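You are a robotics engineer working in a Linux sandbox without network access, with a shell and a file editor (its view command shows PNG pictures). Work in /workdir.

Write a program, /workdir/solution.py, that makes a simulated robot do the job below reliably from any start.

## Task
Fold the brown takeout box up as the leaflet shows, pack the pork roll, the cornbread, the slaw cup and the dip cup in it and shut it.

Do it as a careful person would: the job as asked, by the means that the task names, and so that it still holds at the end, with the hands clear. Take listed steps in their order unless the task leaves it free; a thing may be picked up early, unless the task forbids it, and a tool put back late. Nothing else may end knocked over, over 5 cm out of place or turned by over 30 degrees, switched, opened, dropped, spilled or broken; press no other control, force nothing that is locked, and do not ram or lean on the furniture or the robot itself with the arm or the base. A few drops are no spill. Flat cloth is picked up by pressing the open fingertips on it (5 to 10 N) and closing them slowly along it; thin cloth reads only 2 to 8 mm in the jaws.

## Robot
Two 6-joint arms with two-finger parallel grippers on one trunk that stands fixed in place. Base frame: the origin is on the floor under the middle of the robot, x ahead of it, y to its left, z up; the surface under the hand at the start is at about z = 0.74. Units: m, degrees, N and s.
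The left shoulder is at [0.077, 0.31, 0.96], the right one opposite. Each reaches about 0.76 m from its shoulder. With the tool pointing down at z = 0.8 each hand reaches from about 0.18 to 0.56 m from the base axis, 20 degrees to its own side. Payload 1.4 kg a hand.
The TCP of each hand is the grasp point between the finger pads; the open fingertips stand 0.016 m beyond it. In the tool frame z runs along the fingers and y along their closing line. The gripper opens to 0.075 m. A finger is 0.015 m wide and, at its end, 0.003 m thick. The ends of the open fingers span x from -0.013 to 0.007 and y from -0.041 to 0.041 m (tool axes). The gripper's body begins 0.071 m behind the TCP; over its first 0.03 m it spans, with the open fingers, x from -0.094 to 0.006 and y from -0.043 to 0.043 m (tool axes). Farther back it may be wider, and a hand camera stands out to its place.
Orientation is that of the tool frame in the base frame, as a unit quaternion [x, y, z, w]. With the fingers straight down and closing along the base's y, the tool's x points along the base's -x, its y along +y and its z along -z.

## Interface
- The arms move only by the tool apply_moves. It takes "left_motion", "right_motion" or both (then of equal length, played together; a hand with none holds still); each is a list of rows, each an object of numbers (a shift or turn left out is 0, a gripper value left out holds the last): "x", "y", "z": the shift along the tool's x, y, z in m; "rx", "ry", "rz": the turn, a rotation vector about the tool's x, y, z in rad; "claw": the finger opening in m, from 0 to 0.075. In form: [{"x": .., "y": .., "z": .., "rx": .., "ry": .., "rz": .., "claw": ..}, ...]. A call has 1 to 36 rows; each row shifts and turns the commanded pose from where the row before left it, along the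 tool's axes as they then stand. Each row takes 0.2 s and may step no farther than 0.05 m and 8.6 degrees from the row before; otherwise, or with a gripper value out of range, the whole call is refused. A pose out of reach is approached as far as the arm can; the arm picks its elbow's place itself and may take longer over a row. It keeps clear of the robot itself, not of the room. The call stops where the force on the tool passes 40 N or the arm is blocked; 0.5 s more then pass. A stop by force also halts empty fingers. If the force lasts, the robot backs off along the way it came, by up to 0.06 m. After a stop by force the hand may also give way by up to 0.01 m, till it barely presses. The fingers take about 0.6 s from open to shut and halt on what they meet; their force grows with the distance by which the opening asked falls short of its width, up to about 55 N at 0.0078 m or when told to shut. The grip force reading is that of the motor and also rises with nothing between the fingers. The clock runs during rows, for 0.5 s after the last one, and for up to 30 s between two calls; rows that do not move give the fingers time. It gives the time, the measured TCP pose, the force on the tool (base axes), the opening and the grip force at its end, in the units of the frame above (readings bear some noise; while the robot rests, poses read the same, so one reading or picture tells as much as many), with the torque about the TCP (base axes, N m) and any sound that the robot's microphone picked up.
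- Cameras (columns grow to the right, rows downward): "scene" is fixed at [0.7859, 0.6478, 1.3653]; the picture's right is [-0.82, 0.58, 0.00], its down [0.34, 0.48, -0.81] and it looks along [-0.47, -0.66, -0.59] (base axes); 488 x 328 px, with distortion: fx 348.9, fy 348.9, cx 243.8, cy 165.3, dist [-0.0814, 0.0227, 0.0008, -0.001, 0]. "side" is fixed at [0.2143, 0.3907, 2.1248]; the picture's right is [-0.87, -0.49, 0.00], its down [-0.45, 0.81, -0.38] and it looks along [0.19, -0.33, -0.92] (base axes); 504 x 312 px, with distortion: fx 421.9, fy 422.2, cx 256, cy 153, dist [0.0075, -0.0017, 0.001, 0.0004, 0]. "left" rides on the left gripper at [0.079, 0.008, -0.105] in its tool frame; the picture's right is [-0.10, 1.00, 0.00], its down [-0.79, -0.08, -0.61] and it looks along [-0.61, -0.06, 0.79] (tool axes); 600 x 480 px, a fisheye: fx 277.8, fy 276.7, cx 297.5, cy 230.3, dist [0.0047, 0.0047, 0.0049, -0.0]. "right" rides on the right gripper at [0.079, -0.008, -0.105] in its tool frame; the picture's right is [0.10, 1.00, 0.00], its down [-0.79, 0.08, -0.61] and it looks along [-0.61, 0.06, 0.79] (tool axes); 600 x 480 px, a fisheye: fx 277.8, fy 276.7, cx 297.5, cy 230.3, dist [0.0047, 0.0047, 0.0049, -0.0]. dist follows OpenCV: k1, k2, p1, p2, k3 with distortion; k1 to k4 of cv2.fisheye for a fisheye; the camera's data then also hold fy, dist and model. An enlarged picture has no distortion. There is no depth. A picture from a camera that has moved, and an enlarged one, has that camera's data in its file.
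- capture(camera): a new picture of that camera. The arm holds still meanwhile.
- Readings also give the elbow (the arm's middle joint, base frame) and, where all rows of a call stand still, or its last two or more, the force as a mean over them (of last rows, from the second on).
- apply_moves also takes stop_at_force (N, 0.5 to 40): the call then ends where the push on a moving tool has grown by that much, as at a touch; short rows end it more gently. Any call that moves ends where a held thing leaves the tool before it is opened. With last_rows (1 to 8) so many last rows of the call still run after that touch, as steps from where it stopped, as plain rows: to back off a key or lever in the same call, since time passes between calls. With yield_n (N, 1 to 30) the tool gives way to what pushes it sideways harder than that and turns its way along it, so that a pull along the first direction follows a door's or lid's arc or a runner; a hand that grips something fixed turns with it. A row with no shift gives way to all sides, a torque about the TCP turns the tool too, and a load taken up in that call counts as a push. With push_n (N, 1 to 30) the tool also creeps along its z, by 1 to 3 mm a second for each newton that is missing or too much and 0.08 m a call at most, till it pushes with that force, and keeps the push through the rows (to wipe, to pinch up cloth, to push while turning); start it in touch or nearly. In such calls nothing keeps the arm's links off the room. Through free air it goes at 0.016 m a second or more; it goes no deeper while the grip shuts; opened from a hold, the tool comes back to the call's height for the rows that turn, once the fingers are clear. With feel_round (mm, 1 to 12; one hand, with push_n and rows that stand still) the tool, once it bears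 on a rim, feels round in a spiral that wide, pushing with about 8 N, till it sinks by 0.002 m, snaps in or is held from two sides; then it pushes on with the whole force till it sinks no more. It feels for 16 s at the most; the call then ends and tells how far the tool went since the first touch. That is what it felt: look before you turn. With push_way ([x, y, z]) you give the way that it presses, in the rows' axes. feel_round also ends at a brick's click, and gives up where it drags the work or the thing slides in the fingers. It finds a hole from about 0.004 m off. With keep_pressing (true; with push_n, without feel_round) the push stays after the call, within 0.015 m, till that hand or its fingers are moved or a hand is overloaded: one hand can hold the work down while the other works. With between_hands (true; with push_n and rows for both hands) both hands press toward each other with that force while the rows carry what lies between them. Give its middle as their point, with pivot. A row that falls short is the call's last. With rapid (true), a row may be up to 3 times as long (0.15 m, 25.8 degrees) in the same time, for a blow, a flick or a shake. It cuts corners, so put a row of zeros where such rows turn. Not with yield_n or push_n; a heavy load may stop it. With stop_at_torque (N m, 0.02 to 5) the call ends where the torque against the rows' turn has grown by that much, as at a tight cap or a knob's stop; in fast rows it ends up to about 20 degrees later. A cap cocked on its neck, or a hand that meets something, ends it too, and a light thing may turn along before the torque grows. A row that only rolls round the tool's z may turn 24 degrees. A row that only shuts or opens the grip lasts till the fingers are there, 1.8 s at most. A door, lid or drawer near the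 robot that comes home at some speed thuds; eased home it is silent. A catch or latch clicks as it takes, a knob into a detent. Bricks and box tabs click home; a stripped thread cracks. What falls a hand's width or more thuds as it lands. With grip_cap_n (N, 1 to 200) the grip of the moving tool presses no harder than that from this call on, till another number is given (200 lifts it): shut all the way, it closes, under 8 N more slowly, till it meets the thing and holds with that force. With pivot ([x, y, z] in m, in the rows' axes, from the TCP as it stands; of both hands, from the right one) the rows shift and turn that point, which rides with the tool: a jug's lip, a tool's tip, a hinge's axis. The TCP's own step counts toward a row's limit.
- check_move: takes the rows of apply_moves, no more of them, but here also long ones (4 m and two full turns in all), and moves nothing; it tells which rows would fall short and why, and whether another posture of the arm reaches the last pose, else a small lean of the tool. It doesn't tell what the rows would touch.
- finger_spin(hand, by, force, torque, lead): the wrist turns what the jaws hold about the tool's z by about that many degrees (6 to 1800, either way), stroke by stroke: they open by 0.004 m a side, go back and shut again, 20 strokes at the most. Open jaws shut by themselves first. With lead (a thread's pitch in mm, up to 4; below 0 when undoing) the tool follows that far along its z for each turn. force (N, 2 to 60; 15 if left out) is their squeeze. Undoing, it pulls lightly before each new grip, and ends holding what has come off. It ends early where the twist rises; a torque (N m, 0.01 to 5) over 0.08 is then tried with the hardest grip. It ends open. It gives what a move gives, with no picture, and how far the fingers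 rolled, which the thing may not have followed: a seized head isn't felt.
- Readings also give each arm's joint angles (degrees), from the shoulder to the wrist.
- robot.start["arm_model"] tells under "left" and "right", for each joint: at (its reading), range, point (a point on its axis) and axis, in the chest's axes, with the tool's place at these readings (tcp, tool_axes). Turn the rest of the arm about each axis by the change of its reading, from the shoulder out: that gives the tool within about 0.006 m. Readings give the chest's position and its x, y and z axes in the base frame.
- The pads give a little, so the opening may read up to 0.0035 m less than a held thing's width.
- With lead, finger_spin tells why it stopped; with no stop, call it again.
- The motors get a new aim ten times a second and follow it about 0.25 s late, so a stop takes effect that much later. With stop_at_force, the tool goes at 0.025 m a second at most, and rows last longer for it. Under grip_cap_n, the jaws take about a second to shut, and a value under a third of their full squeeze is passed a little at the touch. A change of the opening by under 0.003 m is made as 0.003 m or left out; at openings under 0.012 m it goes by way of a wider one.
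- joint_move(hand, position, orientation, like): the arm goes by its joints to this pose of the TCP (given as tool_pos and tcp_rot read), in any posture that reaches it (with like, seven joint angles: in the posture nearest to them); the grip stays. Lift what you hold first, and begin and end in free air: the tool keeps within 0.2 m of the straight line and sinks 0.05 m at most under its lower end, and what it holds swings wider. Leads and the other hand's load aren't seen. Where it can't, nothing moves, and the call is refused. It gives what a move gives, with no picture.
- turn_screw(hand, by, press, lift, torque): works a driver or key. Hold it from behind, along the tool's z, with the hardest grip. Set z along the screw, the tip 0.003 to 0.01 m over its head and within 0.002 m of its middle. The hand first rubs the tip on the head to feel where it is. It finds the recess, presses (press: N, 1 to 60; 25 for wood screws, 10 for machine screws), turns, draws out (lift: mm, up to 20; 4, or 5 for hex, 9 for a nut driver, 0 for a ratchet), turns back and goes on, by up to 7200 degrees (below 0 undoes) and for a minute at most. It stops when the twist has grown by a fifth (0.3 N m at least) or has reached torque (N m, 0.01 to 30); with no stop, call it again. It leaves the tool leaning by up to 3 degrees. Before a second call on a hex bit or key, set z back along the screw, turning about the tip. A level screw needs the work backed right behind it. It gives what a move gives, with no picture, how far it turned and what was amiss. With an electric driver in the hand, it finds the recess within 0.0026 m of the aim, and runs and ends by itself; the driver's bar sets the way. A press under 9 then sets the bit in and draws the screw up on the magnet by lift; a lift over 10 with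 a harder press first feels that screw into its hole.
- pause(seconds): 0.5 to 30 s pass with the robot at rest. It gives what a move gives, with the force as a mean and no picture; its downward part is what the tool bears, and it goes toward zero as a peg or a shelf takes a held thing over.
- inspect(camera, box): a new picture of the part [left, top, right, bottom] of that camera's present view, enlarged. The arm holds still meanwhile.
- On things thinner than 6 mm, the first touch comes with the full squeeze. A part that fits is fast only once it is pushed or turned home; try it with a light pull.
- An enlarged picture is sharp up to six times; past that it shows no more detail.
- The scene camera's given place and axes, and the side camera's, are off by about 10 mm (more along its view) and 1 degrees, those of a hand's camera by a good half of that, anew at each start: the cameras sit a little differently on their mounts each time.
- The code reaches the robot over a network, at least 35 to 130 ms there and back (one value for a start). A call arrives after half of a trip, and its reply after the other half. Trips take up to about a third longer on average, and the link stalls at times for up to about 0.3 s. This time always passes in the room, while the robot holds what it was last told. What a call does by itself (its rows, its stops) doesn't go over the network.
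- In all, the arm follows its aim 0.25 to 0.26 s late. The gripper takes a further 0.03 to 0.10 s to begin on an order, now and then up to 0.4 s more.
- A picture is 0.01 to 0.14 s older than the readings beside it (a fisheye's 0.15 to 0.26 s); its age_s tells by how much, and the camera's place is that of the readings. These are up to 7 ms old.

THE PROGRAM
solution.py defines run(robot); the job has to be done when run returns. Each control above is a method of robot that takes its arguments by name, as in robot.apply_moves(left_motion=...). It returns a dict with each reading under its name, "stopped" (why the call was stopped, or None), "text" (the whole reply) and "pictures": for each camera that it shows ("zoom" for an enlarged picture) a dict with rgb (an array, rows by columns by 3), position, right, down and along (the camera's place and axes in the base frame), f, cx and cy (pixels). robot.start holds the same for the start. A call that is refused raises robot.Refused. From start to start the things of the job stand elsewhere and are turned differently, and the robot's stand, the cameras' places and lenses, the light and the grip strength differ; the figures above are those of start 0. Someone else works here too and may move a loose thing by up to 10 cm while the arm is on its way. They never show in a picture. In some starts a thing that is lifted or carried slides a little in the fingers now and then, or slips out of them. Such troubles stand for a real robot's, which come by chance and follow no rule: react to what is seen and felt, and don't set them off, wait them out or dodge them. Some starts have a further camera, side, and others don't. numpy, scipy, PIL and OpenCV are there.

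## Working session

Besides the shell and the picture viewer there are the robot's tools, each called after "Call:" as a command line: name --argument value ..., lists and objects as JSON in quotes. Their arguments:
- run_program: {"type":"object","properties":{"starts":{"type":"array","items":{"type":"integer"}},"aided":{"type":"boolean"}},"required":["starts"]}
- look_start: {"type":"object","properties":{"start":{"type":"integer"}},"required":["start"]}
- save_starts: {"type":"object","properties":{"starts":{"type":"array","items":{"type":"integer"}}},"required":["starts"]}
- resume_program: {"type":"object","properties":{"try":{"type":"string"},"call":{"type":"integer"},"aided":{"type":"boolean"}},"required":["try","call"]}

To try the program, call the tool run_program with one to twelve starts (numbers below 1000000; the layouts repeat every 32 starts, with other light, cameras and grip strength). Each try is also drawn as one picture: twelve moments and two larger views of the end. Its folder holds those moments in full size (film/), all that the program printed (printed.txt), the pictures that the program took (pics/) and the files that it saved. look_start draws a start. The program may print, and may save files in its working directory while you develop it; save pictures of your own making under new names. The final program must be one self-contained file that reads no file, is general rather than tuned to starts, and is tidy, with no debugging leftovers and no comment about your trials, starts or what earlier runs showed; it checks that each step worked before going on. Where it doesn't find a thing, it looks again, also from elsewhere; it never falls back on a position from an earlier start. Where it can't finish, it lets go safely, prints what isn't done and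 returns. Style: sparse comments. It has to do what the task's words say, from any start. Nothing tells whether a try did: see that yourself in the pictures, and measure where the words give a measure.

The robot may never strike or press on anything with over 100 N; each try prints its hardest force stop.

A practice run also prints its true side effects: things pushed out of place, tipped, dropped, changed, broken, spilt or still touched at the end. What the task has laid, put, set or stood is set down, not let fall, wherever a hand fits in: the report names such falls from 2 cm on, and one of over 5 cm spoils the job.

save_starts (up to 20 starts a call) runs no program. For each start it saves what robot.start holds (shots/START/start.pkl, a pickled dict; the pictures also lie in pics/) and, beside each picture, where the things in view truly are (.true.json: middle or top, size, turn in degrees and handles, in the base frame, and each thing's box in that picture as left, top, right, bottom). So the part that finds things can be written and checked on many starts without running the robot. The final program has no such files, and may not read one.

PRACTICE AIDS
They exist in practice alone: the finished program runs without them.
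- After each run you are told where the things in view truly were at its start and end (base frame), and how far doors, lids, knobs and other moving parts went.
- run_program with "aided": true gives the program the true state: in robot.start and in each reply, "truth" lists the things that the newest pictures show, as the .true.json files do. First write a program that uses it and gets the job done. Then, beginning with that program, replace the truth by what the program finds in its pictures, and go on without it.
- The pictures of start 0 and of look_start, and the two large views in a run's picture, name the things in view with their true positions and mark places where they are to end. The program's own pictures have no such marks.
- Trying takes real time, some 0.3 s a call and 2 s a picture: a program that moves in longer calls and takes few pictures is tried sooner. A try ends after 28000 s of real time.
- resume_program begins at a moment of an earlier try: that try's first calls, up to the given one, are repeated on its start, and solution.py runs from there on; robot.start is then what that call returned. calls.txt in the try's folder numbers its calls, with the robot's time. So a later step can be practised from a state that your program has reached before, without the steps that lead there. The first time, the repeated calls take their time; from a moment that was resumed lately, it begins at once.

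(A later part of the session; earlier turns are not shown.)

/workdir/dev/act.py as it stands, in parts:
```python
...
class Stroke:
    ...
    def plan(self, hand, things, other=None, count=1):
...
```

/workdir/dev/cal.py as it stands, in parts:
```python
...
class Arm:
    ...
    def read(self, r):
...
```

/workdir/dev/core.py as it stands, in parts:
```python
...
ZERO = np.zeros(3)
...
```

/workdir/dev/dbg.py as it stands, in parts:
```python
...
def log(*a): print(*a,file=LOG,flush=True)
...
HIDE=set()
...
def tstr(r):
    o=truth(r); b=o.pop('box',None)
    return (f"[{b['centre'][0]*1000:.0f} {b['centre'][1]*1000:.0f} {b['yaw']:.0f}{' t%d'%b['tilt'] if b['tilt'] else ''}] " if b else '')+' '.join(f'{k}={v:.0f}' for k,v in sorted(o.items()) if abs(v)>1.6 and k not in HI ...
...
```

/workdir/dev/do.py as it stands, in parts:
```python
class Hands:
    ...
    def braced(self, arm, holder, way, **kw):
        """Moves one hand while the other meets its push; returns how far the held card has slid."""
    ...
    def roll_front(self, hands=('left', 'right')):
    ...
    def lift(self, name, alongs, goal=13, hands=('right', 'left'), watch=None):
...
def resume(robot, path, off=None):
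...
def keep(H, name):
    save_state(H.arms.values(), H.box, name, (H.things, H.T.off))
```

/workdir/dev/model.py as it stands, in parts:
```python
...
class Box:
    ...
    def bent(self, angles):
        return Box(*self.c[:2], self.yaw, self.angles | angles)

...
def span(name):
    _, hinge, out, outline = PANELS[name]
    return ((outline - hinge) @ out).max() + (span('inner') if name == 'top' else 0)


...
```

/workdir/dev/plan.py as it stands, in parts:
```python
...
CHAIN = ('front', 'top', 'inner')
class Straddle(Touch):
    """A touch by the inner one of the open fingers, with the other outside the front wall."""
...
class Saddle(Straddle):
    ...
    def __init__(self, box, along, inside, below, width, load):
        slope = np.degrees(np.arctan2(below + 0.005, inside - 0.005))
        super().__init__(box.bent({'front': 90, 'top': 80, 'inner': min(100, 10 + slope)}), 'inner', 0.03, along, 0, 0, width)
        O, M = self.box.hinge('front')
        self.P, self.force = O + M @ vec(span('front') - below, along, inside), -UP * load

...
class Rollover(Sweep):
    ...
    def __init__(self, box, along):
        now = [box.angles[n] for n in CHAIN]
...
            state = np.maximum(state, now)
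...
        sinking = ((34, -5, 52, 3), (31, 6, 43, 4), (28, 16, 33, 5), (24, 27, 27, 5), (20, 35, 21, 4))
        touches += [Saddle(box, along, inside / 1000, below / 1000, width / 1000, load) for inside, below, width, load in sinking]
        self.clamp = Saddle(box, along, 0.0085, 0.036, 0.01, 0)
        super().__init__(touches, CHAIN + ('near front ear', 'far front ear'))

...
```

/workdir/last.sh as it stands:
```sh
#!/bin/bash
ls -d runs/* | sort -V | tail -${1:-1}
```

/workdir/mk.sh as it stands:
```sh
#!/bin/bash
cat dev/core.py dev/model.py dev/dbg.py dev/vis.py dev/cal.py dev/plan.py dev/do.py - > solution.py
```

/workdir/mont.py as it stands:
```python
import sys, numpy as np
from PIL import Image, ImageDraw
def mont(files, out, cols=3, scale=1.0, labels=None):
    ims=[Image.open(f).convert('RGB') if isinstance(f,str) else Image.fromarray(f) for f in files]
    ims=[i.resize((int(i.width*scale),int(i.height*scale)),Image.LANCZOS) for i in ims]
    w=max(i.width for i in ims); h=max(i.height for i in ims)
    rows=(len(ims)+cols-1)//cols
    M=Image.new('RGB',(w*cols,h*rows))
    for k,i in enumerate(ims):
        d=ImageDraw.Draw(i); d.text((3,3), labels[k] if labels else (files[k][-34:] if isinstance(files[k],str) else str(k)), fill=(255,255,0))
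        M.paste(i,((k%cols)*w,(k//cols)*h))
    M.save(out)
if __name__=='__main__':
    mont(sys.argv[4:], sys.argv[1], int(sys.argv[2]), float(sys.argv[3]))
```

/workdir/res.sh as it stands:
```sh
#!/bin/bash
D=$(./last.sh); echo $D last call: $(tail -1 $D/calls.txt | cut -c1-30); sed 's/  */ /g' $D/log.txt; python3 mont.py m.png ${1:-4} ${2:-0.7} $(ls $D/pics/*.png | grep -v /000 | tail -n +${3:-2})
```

```bash
cd /workdir && ./res.sh 3 0.7 1 | cut -c1-170
```

```text
runs/067_start17 last call: 349 639.3 s capture
NIP top 0 right 0.56 [ 0. -24. 1. 40.] level -2.0
 press A (-8.0 -0.2 3.0) B (69.0 -0.3 1.0) phi -1.5 w 75.0 F [-1. 1. 10.] [402 -249 176] 0 iw 0.1 fw -0.0
 close 4 A (-8.1 -1.0 3.4) B (56.5 -0.9 1.2) phi -2.0 w 62.7 F [ 1. -1. 9.] [403 -246 176] 0 iw -0.0 fw -0.0
 top 0 A (-9.8 0.8 1.4) B (36.1 0.0 40.1) phi 40.1 w 58.0 F [-3. 1. 18.] [403 -246 176] 8 iw -1.3 fw -0.1
slipped [403 -246 176] lfe=84 ls=89 top=8
LOOK [403 -246 176] lfe=84 ls=89 top=8
plan 0.95 left inner [69. 99. 96.] z [-0.4 0.1 -0.9] x [ 0.9 0.2 -0.4] pin [ 0. 60.] [ 0. -0.3 -0.9] t 2
 inner -0 8 -1 err [-3.7 2.5 1.4] push [0.5 2.2 1.1] pin [ 0.1 -1.3] [403 -246 176] lfe=84 ls=89 top=7
 inner 4 8 12 err [-3.4 -0.7 -3.8] push [1.8 2. 3.8] pin [ 0.1 -1.2] [403 -246 176] lfe=84 ls=89 top=10
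 inner 12 16 20 err [-3.2 -9.7 -6.5] push [2.6 2.8 4.2] pin [ 0.2 -1.1] [403 -246 176] fw=5 iw=4 lfe=84 ls=89 top=16
 inner 25 24 28 err [-2. -8. 4.8] push [ 0.6 5. -2.8] pin [ 0.1 -0.8] [403 -246 176] fw=12 iw=14 lfe=84 ls=89 top=41
 inner 42 30 36 err [ 9.2 15.1 -2.2] push [-0. 1.6 -1.4] pin [ 0.1 -0.3] [403 -246 176] lfe=84 ls=89 top=37
 inner 60 33 42 err [ 1.6 14.9 -0.6] push [ 0.1 0.5 -1. ] pin [ 0.1 -0.2] [403 -246 176] lfe=84 ls=89 top=37
 inner 78 36 45 err [ 3.1 -1.4 -6.8] push [ 0.2 0.1 -0.7] pin [0. 0.4] [403 -246 176] lfe=84 ls=89 top=37
 inner 90 60 26 err [ 0.7 -2.9 -6. ] push [ 0.1 0.2 -0.8] pin [-0. 0.9] [403 -246 176] lfe=84 ls=89 top=37
 inner 90 60 51 err [ 4.1 -1.5 -6.8] push [-0.1 0.3 -1.1] pin [0. 0.7] [403 -246 176] lfe=84 ls=89 top=37
 inner 90 60 72 err [ 5.4 -3.7 -8.6] push [ 0.1 0.1 -1. ] pin [0.1 0.7] [403 -246 176] lfe=84 ls=89 top=37
 inner 90 60 89 err [ 1.2 1. -4. ] push [ 0.2 -0.2 -0.7] pin [0.1 1. ] [403 -246 176] lfe=84 ls=89 top=37
 inner 90 60 99 err [ 0.5 3. -12.8] push [ 0.4 -0.6 1.6] pin [0.1 1. ] [403 -246 176] lfe=84 ls=89 top=37
clamp 0.0 [-0.3 -1.3 -7.3] [403 -246 176] lfe=84 ls=89 top=37
down 0.0 [ 8.3 -11.1 -16.2] [403 -246 176] lfe=84 ls=89 top=37
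open [403 -246 176] lfe=84 ls=89 top=37
```

```bash
cd /workdir
python3 - <<'E'
s=open('/workdir/dev/plan.py').read()
a=s.index("        rising = ("); b=s.index("        sinking = (")
s=s[:a]+'''        rising = ((now, 0, 0.3, 1.2), ((3, 42, 4), 0, 0.8, 1.2), ((10, 55, 8), 0, 1.2, 0.8), ((24, 62, 13), 0, 1.8, 0.5), ((42, 64, 16), 0, 2, 0.5),
                  ((61, 65, 18), 0.03, 2.3, 0.8), ((78, 65, 20), 0.052, 2.5, 1))
        touches = []
        for state, width, force, thrust in rising:
            state = np.maximum(state, now)
            radius = span('inner') - np.interp(sum(state), (20, 40, 70, 100), (0.05, 0.034, 0.023, 0.021))
            touches.append(Straddle(box.bent(dict(zip(CHAIN, state))), 'inner', radius, along, force, thrust, width))
'''+s[b:]
s=s.replace("sinking = ((34, -7, 52, 3), (31, 5, 43, 4)","sinking = ((34, -5, 52, 3), (31, 6, 43, 4)").replace("'top': 60, 'inner': min(120, 30 + slope)","'top': 80, 'inner': min(100, 10 + slope)")
open('/workdir/dev/plan.py','w').write(s)
E
./mk.sh <<'E'
def run(robot):
    H,L,R,B=resume(robot,'/workdir/runs/063_start17/s3.pkl'); HIDE.update(('lbe','rbe','rs','rfe'))
    try:
        H.lift('top',(-0.02,0,0.02),goal=20,watch=CHAIN)
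        keep(H,'s5')
        assert B.angles['top']>15
        arm,holder,tip,Rr=H.roll_front()
        keep(H,'s6')
        H.braced(arm,holder,[(tip,Rr,ZERO,ZERO,None,2),(tip,Rr,ZERO,ZERO,0.04,5)])
        log('open',tstr(arm.last))
        robot.capture(camera=arm.name); robot.capture(camera=holder.name)
    except (Failed,AssertionError) as e:
        log('FAIL',e)
    robot.capture(camera='scene')
E
```

```text
(no output)
```

Call:
resume_program --try "063_start17" --call 309 --aided true

```text
start 17: the program ran to its end; ended at 675 s after 64 calls; force stops 0; side effects: takeout back is still touched; picture: runs/068_start17/film.png
truly, at the start (base frame, m): brown takeout box middle [0.412, -0.213, 0.741], turned 175.0 degrees; pork roll middle [0.495, 0.037, 0.759], turned -2.0 degrees; brown takeout box inside top [0.412, -0.215, 0.743], turned 175.0 degrees; cornbread middle [0.349, 0.072, 0.757], turned 54.0 degrees; slaw cup middle [0.577, 0.185, 0.76], turned -172.0 degrees; dip cup middle [0.459, 0.211, 0.756], turned 15.0 degrees; brown takeout box right side middle [0.285, -0.203, 0.741], turned to 0.0 degrees (shut 90.0, open 0.0); brown takeout box right front ear middle [0.294, -0.086, 0.741], turned to -0.0 degrees (shut 90.0, open 0.0); brown takeout box front wall middle [0.422, -0.095, 0.741], turned to -0.0 degrees (shut 90.0, open 0.0); brown takeout box wall top middle [0.424, -0.066, 0.741], turned to -0.0 degrees (shut 90.0, open 0.0); brown takeout box right back ear middle [0.275, -0.32, 0.741], turned to 0.0 degrees (shut 90.0, open 0.0); brown takeout box inner wall middle [0.426, -0.036, 0.741], turned to -0.0 degrees (shut 90.0, open 0.0); brown takeout box back wall middle [0.403, -0.331, 0.741], turned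 to -0.0 degrees (shut 90.0, open 0.0); brown takeout box left side middle [0.54, -0.223, 0.741], turned to 0.0 degrees (shut 90.0, open 0.0); brown takeout box left front ear middle [0.549, -0.106, 0.741], turned to -0.0 degrees (shut 90.0, open 0.0); brown takeout box right lid wing middle [0.276, -0.438, 0.741], turned to 0.0 degrees (shut 90.0, open 0.0)
truly, at the end (base frame, m): brown takeout box middle [0.403, -0.242, 0.741], turned 176.0 degrees; pork roll middle [0.495, 0.037, 0.759], turned -2.0 degrees; brown takeout box inside top [0.403, -0.244, 0.743], turned 176.0 degrees; cornbread middle [0.349, 0.072, 0.757], turned 54.0 degrees; slaw cup middle [0.577, 0.185, 0.76], turned -172.0 degrees; dip cup middle [0.459, 0.211, 0.756], turned 15.0 degrees; brown takeout box back wall middle [0.395, -0.36, 0.741], turned to 0.0 degrees (shut 90.0, open 0.0); brown takeout box front wall middle [0.412, -0.124, 0.742], turned to 0.0 degrees (shut 90.0, open 0.0); brown takeout box wall top middle [0.414, -0.095, 0.744], turned to 49.1 degrees (shut 90.0, open 0.0); brown takeout box right front ear middle [0.337, -0.146, 0.769], turned to 85.4 degrees (shut 90.0, open 0.0); brown takeout box inner wall middle [0.415, -0.077, 0.767], turned to 1.3 degrees (shut 90.0, open 0.0); brown takeout box left back ear middle [0.469, -0.338, 0.769], turned to 84.4 degrees (shut 90.0, open 0.0); brown takeout box right back ear middle [0.324, -0.327, 0.769], turned to 84.9 degrees (shut 90.0, open 0.0); brown takeout box left front ear middle [0.482, -0.156, 0.769], turned to 83.7 degrees (shut 90.0, open 0.0); brown takeout box lid middle [0.387, -0.472, 0.742], turned to 0.0 degrees (shut 90.0, open 0.0); brown takeout box right side middle [0.301, -0.234, 0.768], turned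 to 88.3 degrees (shut 90.0, open 0.0)
truly, parts that move: brown takeout box right side turns from 90 (shut) to 0 (open) degrees: 0 at the start, 0 to 88.3 on the way, 88.3 at the end; brown takeout box right front ear turns from 90 (shut) to 0 (open) degrees: -0 at the start, -0 to 85.8 on the way, 85.4 at the end; brown takeout box front wall turns from 90 (shut) to 0 (open) degrees: -0 at the start, -0.2 to 13 on the way, 0 at the end; brown takeout box wall top turns from 90 (shut) to 0 (open) degrees: -0 at the start, -0.1 to 87.6 on the way, 49.1 at the end; brown takeout box right back ear turns from 90 (shut) to 0 (open) degrees: 0 at the start, 0 to 85.2 on the way, 84.9 at the end; brown takeout box inner wall turns from 90 (shut) to 0 (open) degrees: -0 at the start, -1.4 to 12.6 on the way, 1.3 at the end; brown takeout box back wall turns from 90 (shut) to 0 (open) degrees: -0 at the start, -0.1 to 3 on the way, 0 at the end; brown takeout box left side turns from 90 (shut) to 0 (open) degrees: 0 at the start, 0 to 89 on the way, 88.9 at the end
```

```bash
cd /workdir && ./res.sh 3 0.7 1 | cut -c1-170
```

```text
runs/068_start17 last call: 373 675.0 s capture
NIP top 0 right 0.56 [ 0. -24. 1. 40.] level -2.0
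 press A (-10.2 2.7 4.0) B (66.7 2.9 1.3) phi -2.0 w 75.0 F [-2. 1. 11.] [402 -249 176] -0 iw 0.1 fw 0.0
 close 5 A (-9.2 1.4 3.6) B (55.5 1.3 1.2) phi -2.1 w 62.7 F [ 2. -2. 11.] [403 -246 176] 0 iw -0.1 fw -0.0
 top 0 A (-9.8 1.9 1.5) B (35.6 1.3 40.6) phi 40.7 w 58.0 F [-3. 2. 17.] [403 -246 176] 8 iw -1.4 fw -0.2
slipped [403 -247 176] lfe=84 ls=89 top=8
LOOK [403 -247 176] lfe=84 ls=89 top=8
NIP top 7 right 0.54 [ 0. -24. 1. 40.] level -2.4
 press A (-9.0 1.2 3.0) B (67.9 1.2 1.0) phi -1.5 w 75.0 F [-3. 5. 10.] [403 -247 176] 8 iw -1.4 fw -0.1
 close 5 A (-8.6 -0.3 3.1) B (56.1 -0.3 1.4) phi -1.5 w 62.7 F [ 2. 0. 10.] [403 -244 176] 8 iw -0.9 fw -0.1
 top 0 A (-10.0 1.0 1.5) B (36.3 0.5 40.4) phi 40.0 w 58.5 F [-3. 1. 17.] [403 -244 176] 39 iw 12.6 fw -0.1
slipped [403 -244 176] lfe=84 ls=89 top=15
LOOK [403 -244 176] lfe=84 ls=89 top=15
NIP top 14 right 0.55 [ 0. -24. 1. 40.] level -2.8
 press A (-9.1 2.7 3.3) B (67.7 2.9 1.6) phi -1.3 w 74.8 F [-1. -1. 9.] [403 -244 176] 15 iw -0.9 fw -0.1
 close 4 A (-10.1 1.2 3.3) B (53.5 1.1 1.8) phi -1.3 w 61.6 F [ 1. -0. 8.] [403 -242 176] 15 iw -0.3 fw -0.1
 top 0 A (-9.7 1.3 1.5) B (34.8 1.4 39.1) phi 40.2 w 56.3 F [-2. 1. 18.] [403 -243 176] 46 iw 12.2 fw -0.1
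slipped [403 -243 176] lfe=84 ls=89 top=19
LOOK [403 -243 176] lfe=84 ls=89 top=19
NIP top 18 right 0.55 [ 0. -24. 1. 40.] level -3.2
 press A (-9.2 0.3 3.2) B (67.8 0.5 2.6) phi -0.4 w 75.0 F [ 1. -1. 12.] [403 -243 176] 19 iw -0.8 fw -0.1
 close 5 A (-10.0 -0.2 3.3) B (51.9 -0.2 2.8) phi -0.5 w 59.9 F [ 2. -1. 9.] [403 -241 176] 19 iw 0.1 fw -0.1
 top 0 A (-10.5 0.8 1.4) B (33.4 0.6 38.4) phi 40.2 w 55.4 F [-0. 2. 16.] [403 -242 176] 51 iw 11.6 fw -0.1
slipped [403 -242 176] lfe=84 ls=89 top=22
LOOK [403 -242 176] lfe=84 ls=89 top=22
plan 0.95 left inner [64. 99. 96.] z [-0.4 0.1 -0.9] x [ 0.9 0.2 -0.4] pin [ 0. 120.] [ 0. 0. -1.] t 1
 inner -0 22 -1 err [-2.4 -0.3 -1. ] push [0.8 0.6 2. ] pin [-0.2 -0.4] [403 -242 176] lfe=84 ls=89 top=21
 inner 3 42 4 err [-2. -9.3 -7.1] push [2. 1.3 4.2] pin [-0.5 -0.8] [403 -242 176] iw=2 lfe=84 ls=89 top=29
 inner 10 55 8 err [-1.2 -4.5 3.7] push [ 0.1 3. -1.9] pin [-0.5 -0.6] [403 -242 176] fw=10 iw=9 lfe=84 ls=89 top=47
 inner 24 62 13 err [-0.6 -2.7 -1.3] push [ 0.3 3.3 -1.5] pin [-0.6 -0.7] [403 -242 176 t1] fw=13 iw=12 lfe=84 ls=89 top=69
 inner 42 64 16 err [ -0.6 -10.4 -6. ] push [ 0.6 3.9 -1.4] pin [-0.4 -0.6] [403 -242 176 t3] bw=3 fw=13 iw=11 lfe=84 ls=89 top=88
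 inner 61 65 18 err [ 7.8 14.7 -2.9] push [ 0.2 0.4 -1. ] pin [-0.3 -0.1] [403 -242 176] lfe=84 top=49
 inner 78 65 20 err [ 5. -0.2 -4.7] push [-0.3 -0.2 -1.1] pin [-0.3 0.1] [403 -242 176] lfe=84 top=49
 inner 90 80 10 err [-0.3 -1.8 -4.4] push [-0.1 0.5 -0.9] pin [-0.3 0.1] [403 -242 176] lfe=84 top=49
 inner 90 80 33 err [ 1.2 -3.2 -5.5] push [-0.1 0.5 -1.1] pin [-0.3 0.1] [403 -242 176] lfe=84 top=49
 inner 90 80 52 err [ 3.2 -6.8 -7.3] push [ 0.1 0.4 -1.2] pin [-0.2 0.3] [403 -242 176] lfe=84 top=49
 inner 90 80 69 err [ 1.7 -3.1 -4.3] push [ 0.4 0.1 -0.6] pin [-0.3 0.1] [403 -242 176] lfe=84 top=49
 inner 90 80 79 err [-4.3 4.8 3.2] push [-0.2 0.7 -1.2] pin [-0.3 0.1] [403 -242 176] lfe=84 top=49
clamp 0.0 [-1.1 -2.8 -8.1] [403 -242 176] lfe=84 top=49
down 0.0 [ 5.8 -9.4 -16. ] [403 -242 176] lfe=84 top=49
open [403 -242 176] lfe=84 top=49
```

```bash
cd /workdir; wc -l dev/*.py; cat mk.sh res.sh
```

```text
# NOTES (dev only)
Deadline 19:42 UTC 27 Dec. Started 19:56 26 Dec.
  340 dev/act.py
  173 dev/act_old.py
  241 dev/cal.py
   25 dev/cam.py
  151 dev/core.py
   53 dev/dbg.py
  274 dev/do.py
   79 dev/front.py
   16 dev/lib0.py
   75 dev/lib1.py
  146 dev/model.py
  350 dev/plan.py
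   73 dev/vis.py
   19 dev/x1.py
 2015 total
#!/bin/bash
cat dev/core.py dev/model.py dev/dbg.py dev/vis.py dev/cal.py dev/plan.py dev/do.py - > solution.py
#!/bin/bash
D=$(./last.sh); echo $D last call: $(tail -1 $D/calls.txt | cut -c1-30); sed 's/  */ /g' $D/log.txt; python3 mont.py m.png ${1:-4} ${2:-0.7} $(ls $D/pics/*.png | grep -v /000 | tail -n +${3:-2})
```

```bash
cd /workdir; cat dev/core.py dev/model.py
```

```text
import time

import cv2
import numpy as np
from scipy.optimize import least_squares
from scipy.spatial.transform import Rotation as Rot

TABLE = 0.74
CARD = 0.003
UP = np.array([0.0, 0.0, 1.0])
ZERO = np.zeros(3)
TIP = np.array([0.0, 0.0, 0.016])
WRIST = np.array([0.0447, 0.0, 0.182])
UPPER, FORE, HAND = 0.264, 0.2522, 0.074
GAINS = np.array([80.0, 80, 80, 10, 10, 10])
LIMITS = np.array([[-148, -88, 16, -88, -88, -118], [173, 118, 175, 88, 88, 118]])
SIDE = {'left': 1, 'right': -1}


def vec(*v):
    return np.array(v, float)


def norm(v):
    return np.linalg.norm(v, axis=-1)


def unit(v):
    v = np.asarray(v, float)
    return v / np.maximum(norm(v), 1e-12)[..., None]


def capped(v, most):
    return v * min(1.0, most / max(norm(v), 1e-9))


def expm(v):
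    return cv2.Rodrigues(np.asarray(v, float))[0]


def logm(R):
    return Rot.from_matrix(R).as_rotvec()


def sind(a):
    return np.sin(np.radians(a))


def cosd(a):
    return np.cos(np.radians(a))


def about(k, a):
    R = np.zeros(np.shape(a) + (3, 3))
    i, j = (k + 1) % 3, (k + 2) % 3
    R[..., k, k] = 1
    R[..., i, i] = R[..., j, j] = cosd(a)
    R[..., j, i] = sind(a)
    R[..., i, j] = -R[..., j, i]
    return R


def rx(a):
    return about(0, a)


def ry(a):
    return about(1, a)


def rz(a):
    return about(2, a)


def hor(az):
    return rz(az)[..., 0]


def lean(az, tilt):
    """Direction that is tilted from straight down toward the azimuth."""
    return (rz(az) @ ry(180 - np.asarray(tilt)))[..., 2]


def frame(z, x):
    """Tool axes from the fingers' direction and the camera's side."""
    z = unit(z)
    y = unit(np.cross(z, x))
    return np.stack([np.cross(y, z), y, z + 0 * y], -1)


def azimuth(v):
    return np.degrees(np.arctan2(v[..., 1], v[..., 0]))


def wrap(a):
    return (a + 180) % 360 - 180


def shoulder(name):
    return vec(0.06, 0.3 * SIDE[name], 0.96)


def ik(name, tip, R):
    """Joint angles for fingertip poses, and the reach left over."""
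    w = tip - R @ WRIST - shoulder(name)
    a = azimuth(w)
    L = rz(-a) @ R
    yaw = np.degrees(np.arcsin(np.clip(L[..., 1, 2], -1, 1)))
    pitch = np.degrees(np.arctan2(L[..., 0, 2], L[..., 2, 2])) % 360
    r = norm(w[..., :2]) - 0.02 - HAND * sind(pitch)
    h = w[..., 2] - HAND * cosd(pitch)
    d = np.hypot(r, h)
    el = np.arccos(np.clip((d * d - UPPER ** 2 - FORE ** 2) / (2 * UPPER * FORE), -1, 1))
    sh = np.degrees(np.arctan2(r, h) - np.arctan2(FORE * np.sin(el), UPPER + FORE * np.cos(el)))
    el = np.degrees(el) + 13.76
    roll = azimuth((rx(yaw) @ ry(-pitch) @ L)[..., 0])
    return np.stack([a, sh, el, pitch - sh - el, yaw, roll], -1), UPPER + FORE - d


def links(name, q):
    """Shoulder, elbow, wrist joints and fingertip, and the tool's axes."""
    a, sh, el, bend, yaw, roll = np.moveaxis(q, -1, 0)
    A = rz(a)
    pts = [shoulder(name) + A[..., 0] * 0.02]
    for length, angle in ((UPPER, sh), (FORE, sh + el - 13.76), (HAND, sh + el + bend)):
        pts.append(pts[-1] + (A @ ry(angle))[..., 2] * length)
    R = A @ ry(sh + el + bend) @ rx(-yaw) @ rz(roll)
    return pts + [pts[-1] + R @ WRIST], R


def fk(name, q):
    pts, R = links(name, q)
    return pts[-1], R


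def jacobian(name, q):
    """Fingertip shift and turn for each joint's turn."""
    pts, R = links(name, q)
    A = rz(q[..., 0])
    axes = [A[..., 2], A[..., 1], A[..., 1], A[..., 1], -(A @ ry(q[..., 1:4].sum(-1)))[..., 0], R[..., 2]]
    points = [shoulder(name), *pts[:4], pts[3]]
    return np.stack([np.concatenate([np.cross(a, pts[4] - p), a], -1) for a, p in zip(axes, points)], -1)


def loaded(name, q, force):
    """The angles that the soft joints must be asked for to push with this force."""
    return q + np.degrees(force @ jacobian(name, q)[..., :3, :] / GAINS)


def slack(q):
    return np.minimum(q - LIMITS[0], LIMITS[1] - q).min(-1)


def mirrored(points):
    return [(-x, y) for x, y in points[::-1]]


def both_halves(points):
    return points + mirrored(points)


def make_panels():
    """Parent, hinge point, way out from the hinge and outline of each panel on the flat blank."""
    ear = [(104.8, 88.3), (152.5, 88.3), (152.5, 128), (142.3, 147.7), (104.8, 147.7)]
    wing = [(97, 150.7), (106, 152.4), (115, 158.7), (124, 169), (133, 182.7), (141.5, 200.4), (141.5, 293), (97, 310)]
    side = [(101.6, -88.8), (154.4, -88.8), (154.4, 88.8), (101.6, 88.8)]
    table = {
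        'base': (None, (0, 0), (0, 1), both_halves([(101.6, -91.5), (101.6, 91.8)])),
        'front': ('base', (0, -91.5), (0, -1), both_halves([(102.6, -144.6), (102.6, -91.5)])),
        'top': ('front', (0, -144.6), (0, -1), both_halves([(99, -151.3), (99, -144.6)])),
        'inner': ('top', (0, -151.3), (0, -1), both_halves([(95.9, -202), (98.7, -151.3)])),
        'back': ('base', (0, 91.8), (0, 1), both_halves([(101.1, 91.8), (101.1, 144.7)])),
        'lid': ('back', (0, 144.7), (0, 1), both_halves([(97.2, 144.7), (97.2, 317.6)])),
        'flap': ('lid', (0, 317.6), (0, 1), both_halves([(91.5, 317.6), (80, 362)])),
    }
    for name, s, turn in (('near', 1, list), ('far', -1, mirrored)):
        table[name] = 'base', (s * 101.6, 0), (s, 0), turn(side)
        table[name + ' back ear'] = name, (s * 128.6, 88.3), (0, 1), turn(ear)
        table[name + ' front ear'] = name, (s * 128.6, -88.3), (0, -1), turn([(x, -y) for x, y in ear[::-1]])
        table[name + ' wing'] = 'lid', (s * 97, 230), (s, 0), turn(wing)
    return {name: (parent, vec(*hinge, 0) / 1000, vec(*out, 0), np.c_[outline, np.zeros(len(outline))] / 1000)
            for name, (parent, hinge, out, outline) in table.items()}


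PANELS = make_panels()


class Box:
    def __init__(self, x, y, yaw, angles=None):
        self.set(x, y, yaw)
        self.angles = dict.fromkeys(PANELS, 0.0) | (angles or {})

    def set(self, x, y, yaw):
        self.c, self.yaw, self.R = vec(x, y, TABLE), yaw, rz(yaw)

    def w(self, *p):
        return self.c + self.R @ np.array(p, float).ravel()

    def b(self, p):
        return (p - self.c) @ self.R

    def bent(self, angles):
        return Box(*self.c[:2], self.yaw, self.angles | angles)

    def place(self, name):
        """Turn and shift that carry the panel from the flat blank to where it is."""
        parent, hinge, out, _ = PANELS[name]
        if parent is None:
            return self.R, self.c + UP * CARD / 2
        R, t = self.place(parent)
        turned = R @ expm(np.cross(out, UP) * np.radians(self.angles[name]))
        return turned, t + (R - turned) @ hinge

    def hinge(self, name):
        """Middle of the hinge, and the panel's axes: out from the hinge, along it, off the inner face."""
        R, t = self.place(name)
        _, hinge, out, _ = PANELS[name]
        return t + R @ hinge, R @ np.stack([out, np.cross(UP, out), UP], 1)

    def slab(self, name):
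        R, t = self.place(name)
        outline = PANELS[name][3]
        low, high = outline.min(0), outline.max(0)
        return t + R @ (low + high) / 2, R, (high - low + UP * CARD) / 2

    def slabs(self, skip=()):
        """The panels that stand up from the table."""
        slabs = [self.slab(name) for name in PANELS if name not in skip]
        return [s for s in slabs if s[0][2] > TABLE + CARD]


def span(name):
    _, hinge, out, outline = PANELS[name]
    return ((outline - hinge) @ out).max() + (span('inner') if name == 'top' else 0)


def hand_balls(width):
    """Balls that fill the hand, in the tool's axes from the fingertip; the tips come first."""
    balls = []
    for depth, count in ((2, 2), (8, 3), (15, 3), (23, 4), (32, 4), (43, 4), (55, 4), (68, 4)):
        r = max(1.5, np.interp(depth, (0, 28, 68), (2, 6.5, 23.5)) / 2)
        for x in np.linspace(6 - r, -7 - 0.93 * depth + r, count):
            balls += [(x, s * (width * 500 + r), -depth, r) for s in (1, -1)]
    balls += [(x, y, -88, 15) for x in (-8, -32, -56, -82) for y in (-30, 0, 30)]
    balls += [(-45, 0, -125, 32), (-45, 0, -165, 30), (-82, 0, -116, 17), (85, 0, -132, 20)] + [(x, 0, -134, 8) for x in (5, 25, 45)]
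    return np.array(balls) / 1000


WRIST_BALLS = np.array([(-70, 0, 78, 33), (-70, 0, 55, 31), (-25, 0, 66, 32), (-3, 0, 10, 47)]) / 1000
FOREARM_BALLS = np.array([(0, 0, -42, 40), (0, 0, -100, 35), (0, 0, -150, 38), (0, 0, -195, 48), (10, 0, -240, 70)]) / 1000


FINGERS = 56


def body(name, q, width=0.0):
    pts, R = links(name, q)
    swing, slope = rz(q[..., 0]), q[..., 1] + q[..., 2]
    parts = (pts[4], R, hand_balls(width)), (pts[2], swing @ ry(slope + q[..., 3]), WRIST_BALLS), (pts[2], swing @ ry(slope), FOREARM_BALLS)
    centres = [p[..., None, :] + balls[:, :3] @ np.swapaxes(axes, -1, -2) for p, axes, balls in parts]
    return np.concatenate(centres, -2).astype(np.float32), np.concatenate([balls[:, 3] for _, _, balls in parts]).astype(np.float32)


def coarse(centres, radii):
    keep = (radii > 0.0075) | (np.arange(len(radii)) < 2)
    return centres[..., keep, :], radii[keep]


def slab_gap(centres, radii, slabs):
    flat = centres.reshape(-1, 3).T
    gap = np.ones(flat.shape[1], np.float32)
    for middle, R, half in slabs:
        d = np.abs(np.float32(R.T) @ flat - np.float32(middle @ R)[:, None]) - np.float32(half)[:, None]
        gap = np.minimum(gap, np.sqrt((np.maximum(d, 0) ** 2).sum(0)) + np.minimum(d.max(0), 0))
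    return (gap.reshape(centres.shape[:-1]) - radii).min(-1)


def ball_gap(centres, radii, others, other_radii):
    flat = centres.reshape(-1, 3)
    square = (others ** 2).sum(1)[:, None] - 2 * others @ flat.T + (flat ** 2).sum(1)
    gap = (np.sqrt(np.maximum(square, 0)) - other_radii[:, None]).min(0)
    return (gap.reshape(centres.shape[:-1]) - radii).min(-1)


def jut(R, way, width=0.0):
    """How far the chisel-shaped tips stand out that way from the point between them."""
    d = way @ R
    return np.maximum(0.006 * d[..., 0], -0.007 * d[..., 0]) + (width / 2 + 0.002) * np.abs(d[..., 1])


def lowest(R, width=0.0):
    return jut(R, -UP, width)


TRUNK = [(vec(*middle), np.eye(3), vec(*half)) for middle, half in (
    ((0.03, 0, 0.826), (0.134, 0.435, 0.035)), ((0, 0, 0.9), (0.14, 0.12, 0.06)),
    ((0.06, 0.3, 0.94), (0.055, 0.05, 0.1)), ((0.06, -0.3, 0.94), (0.055, 0.05, 0.1)))]
```

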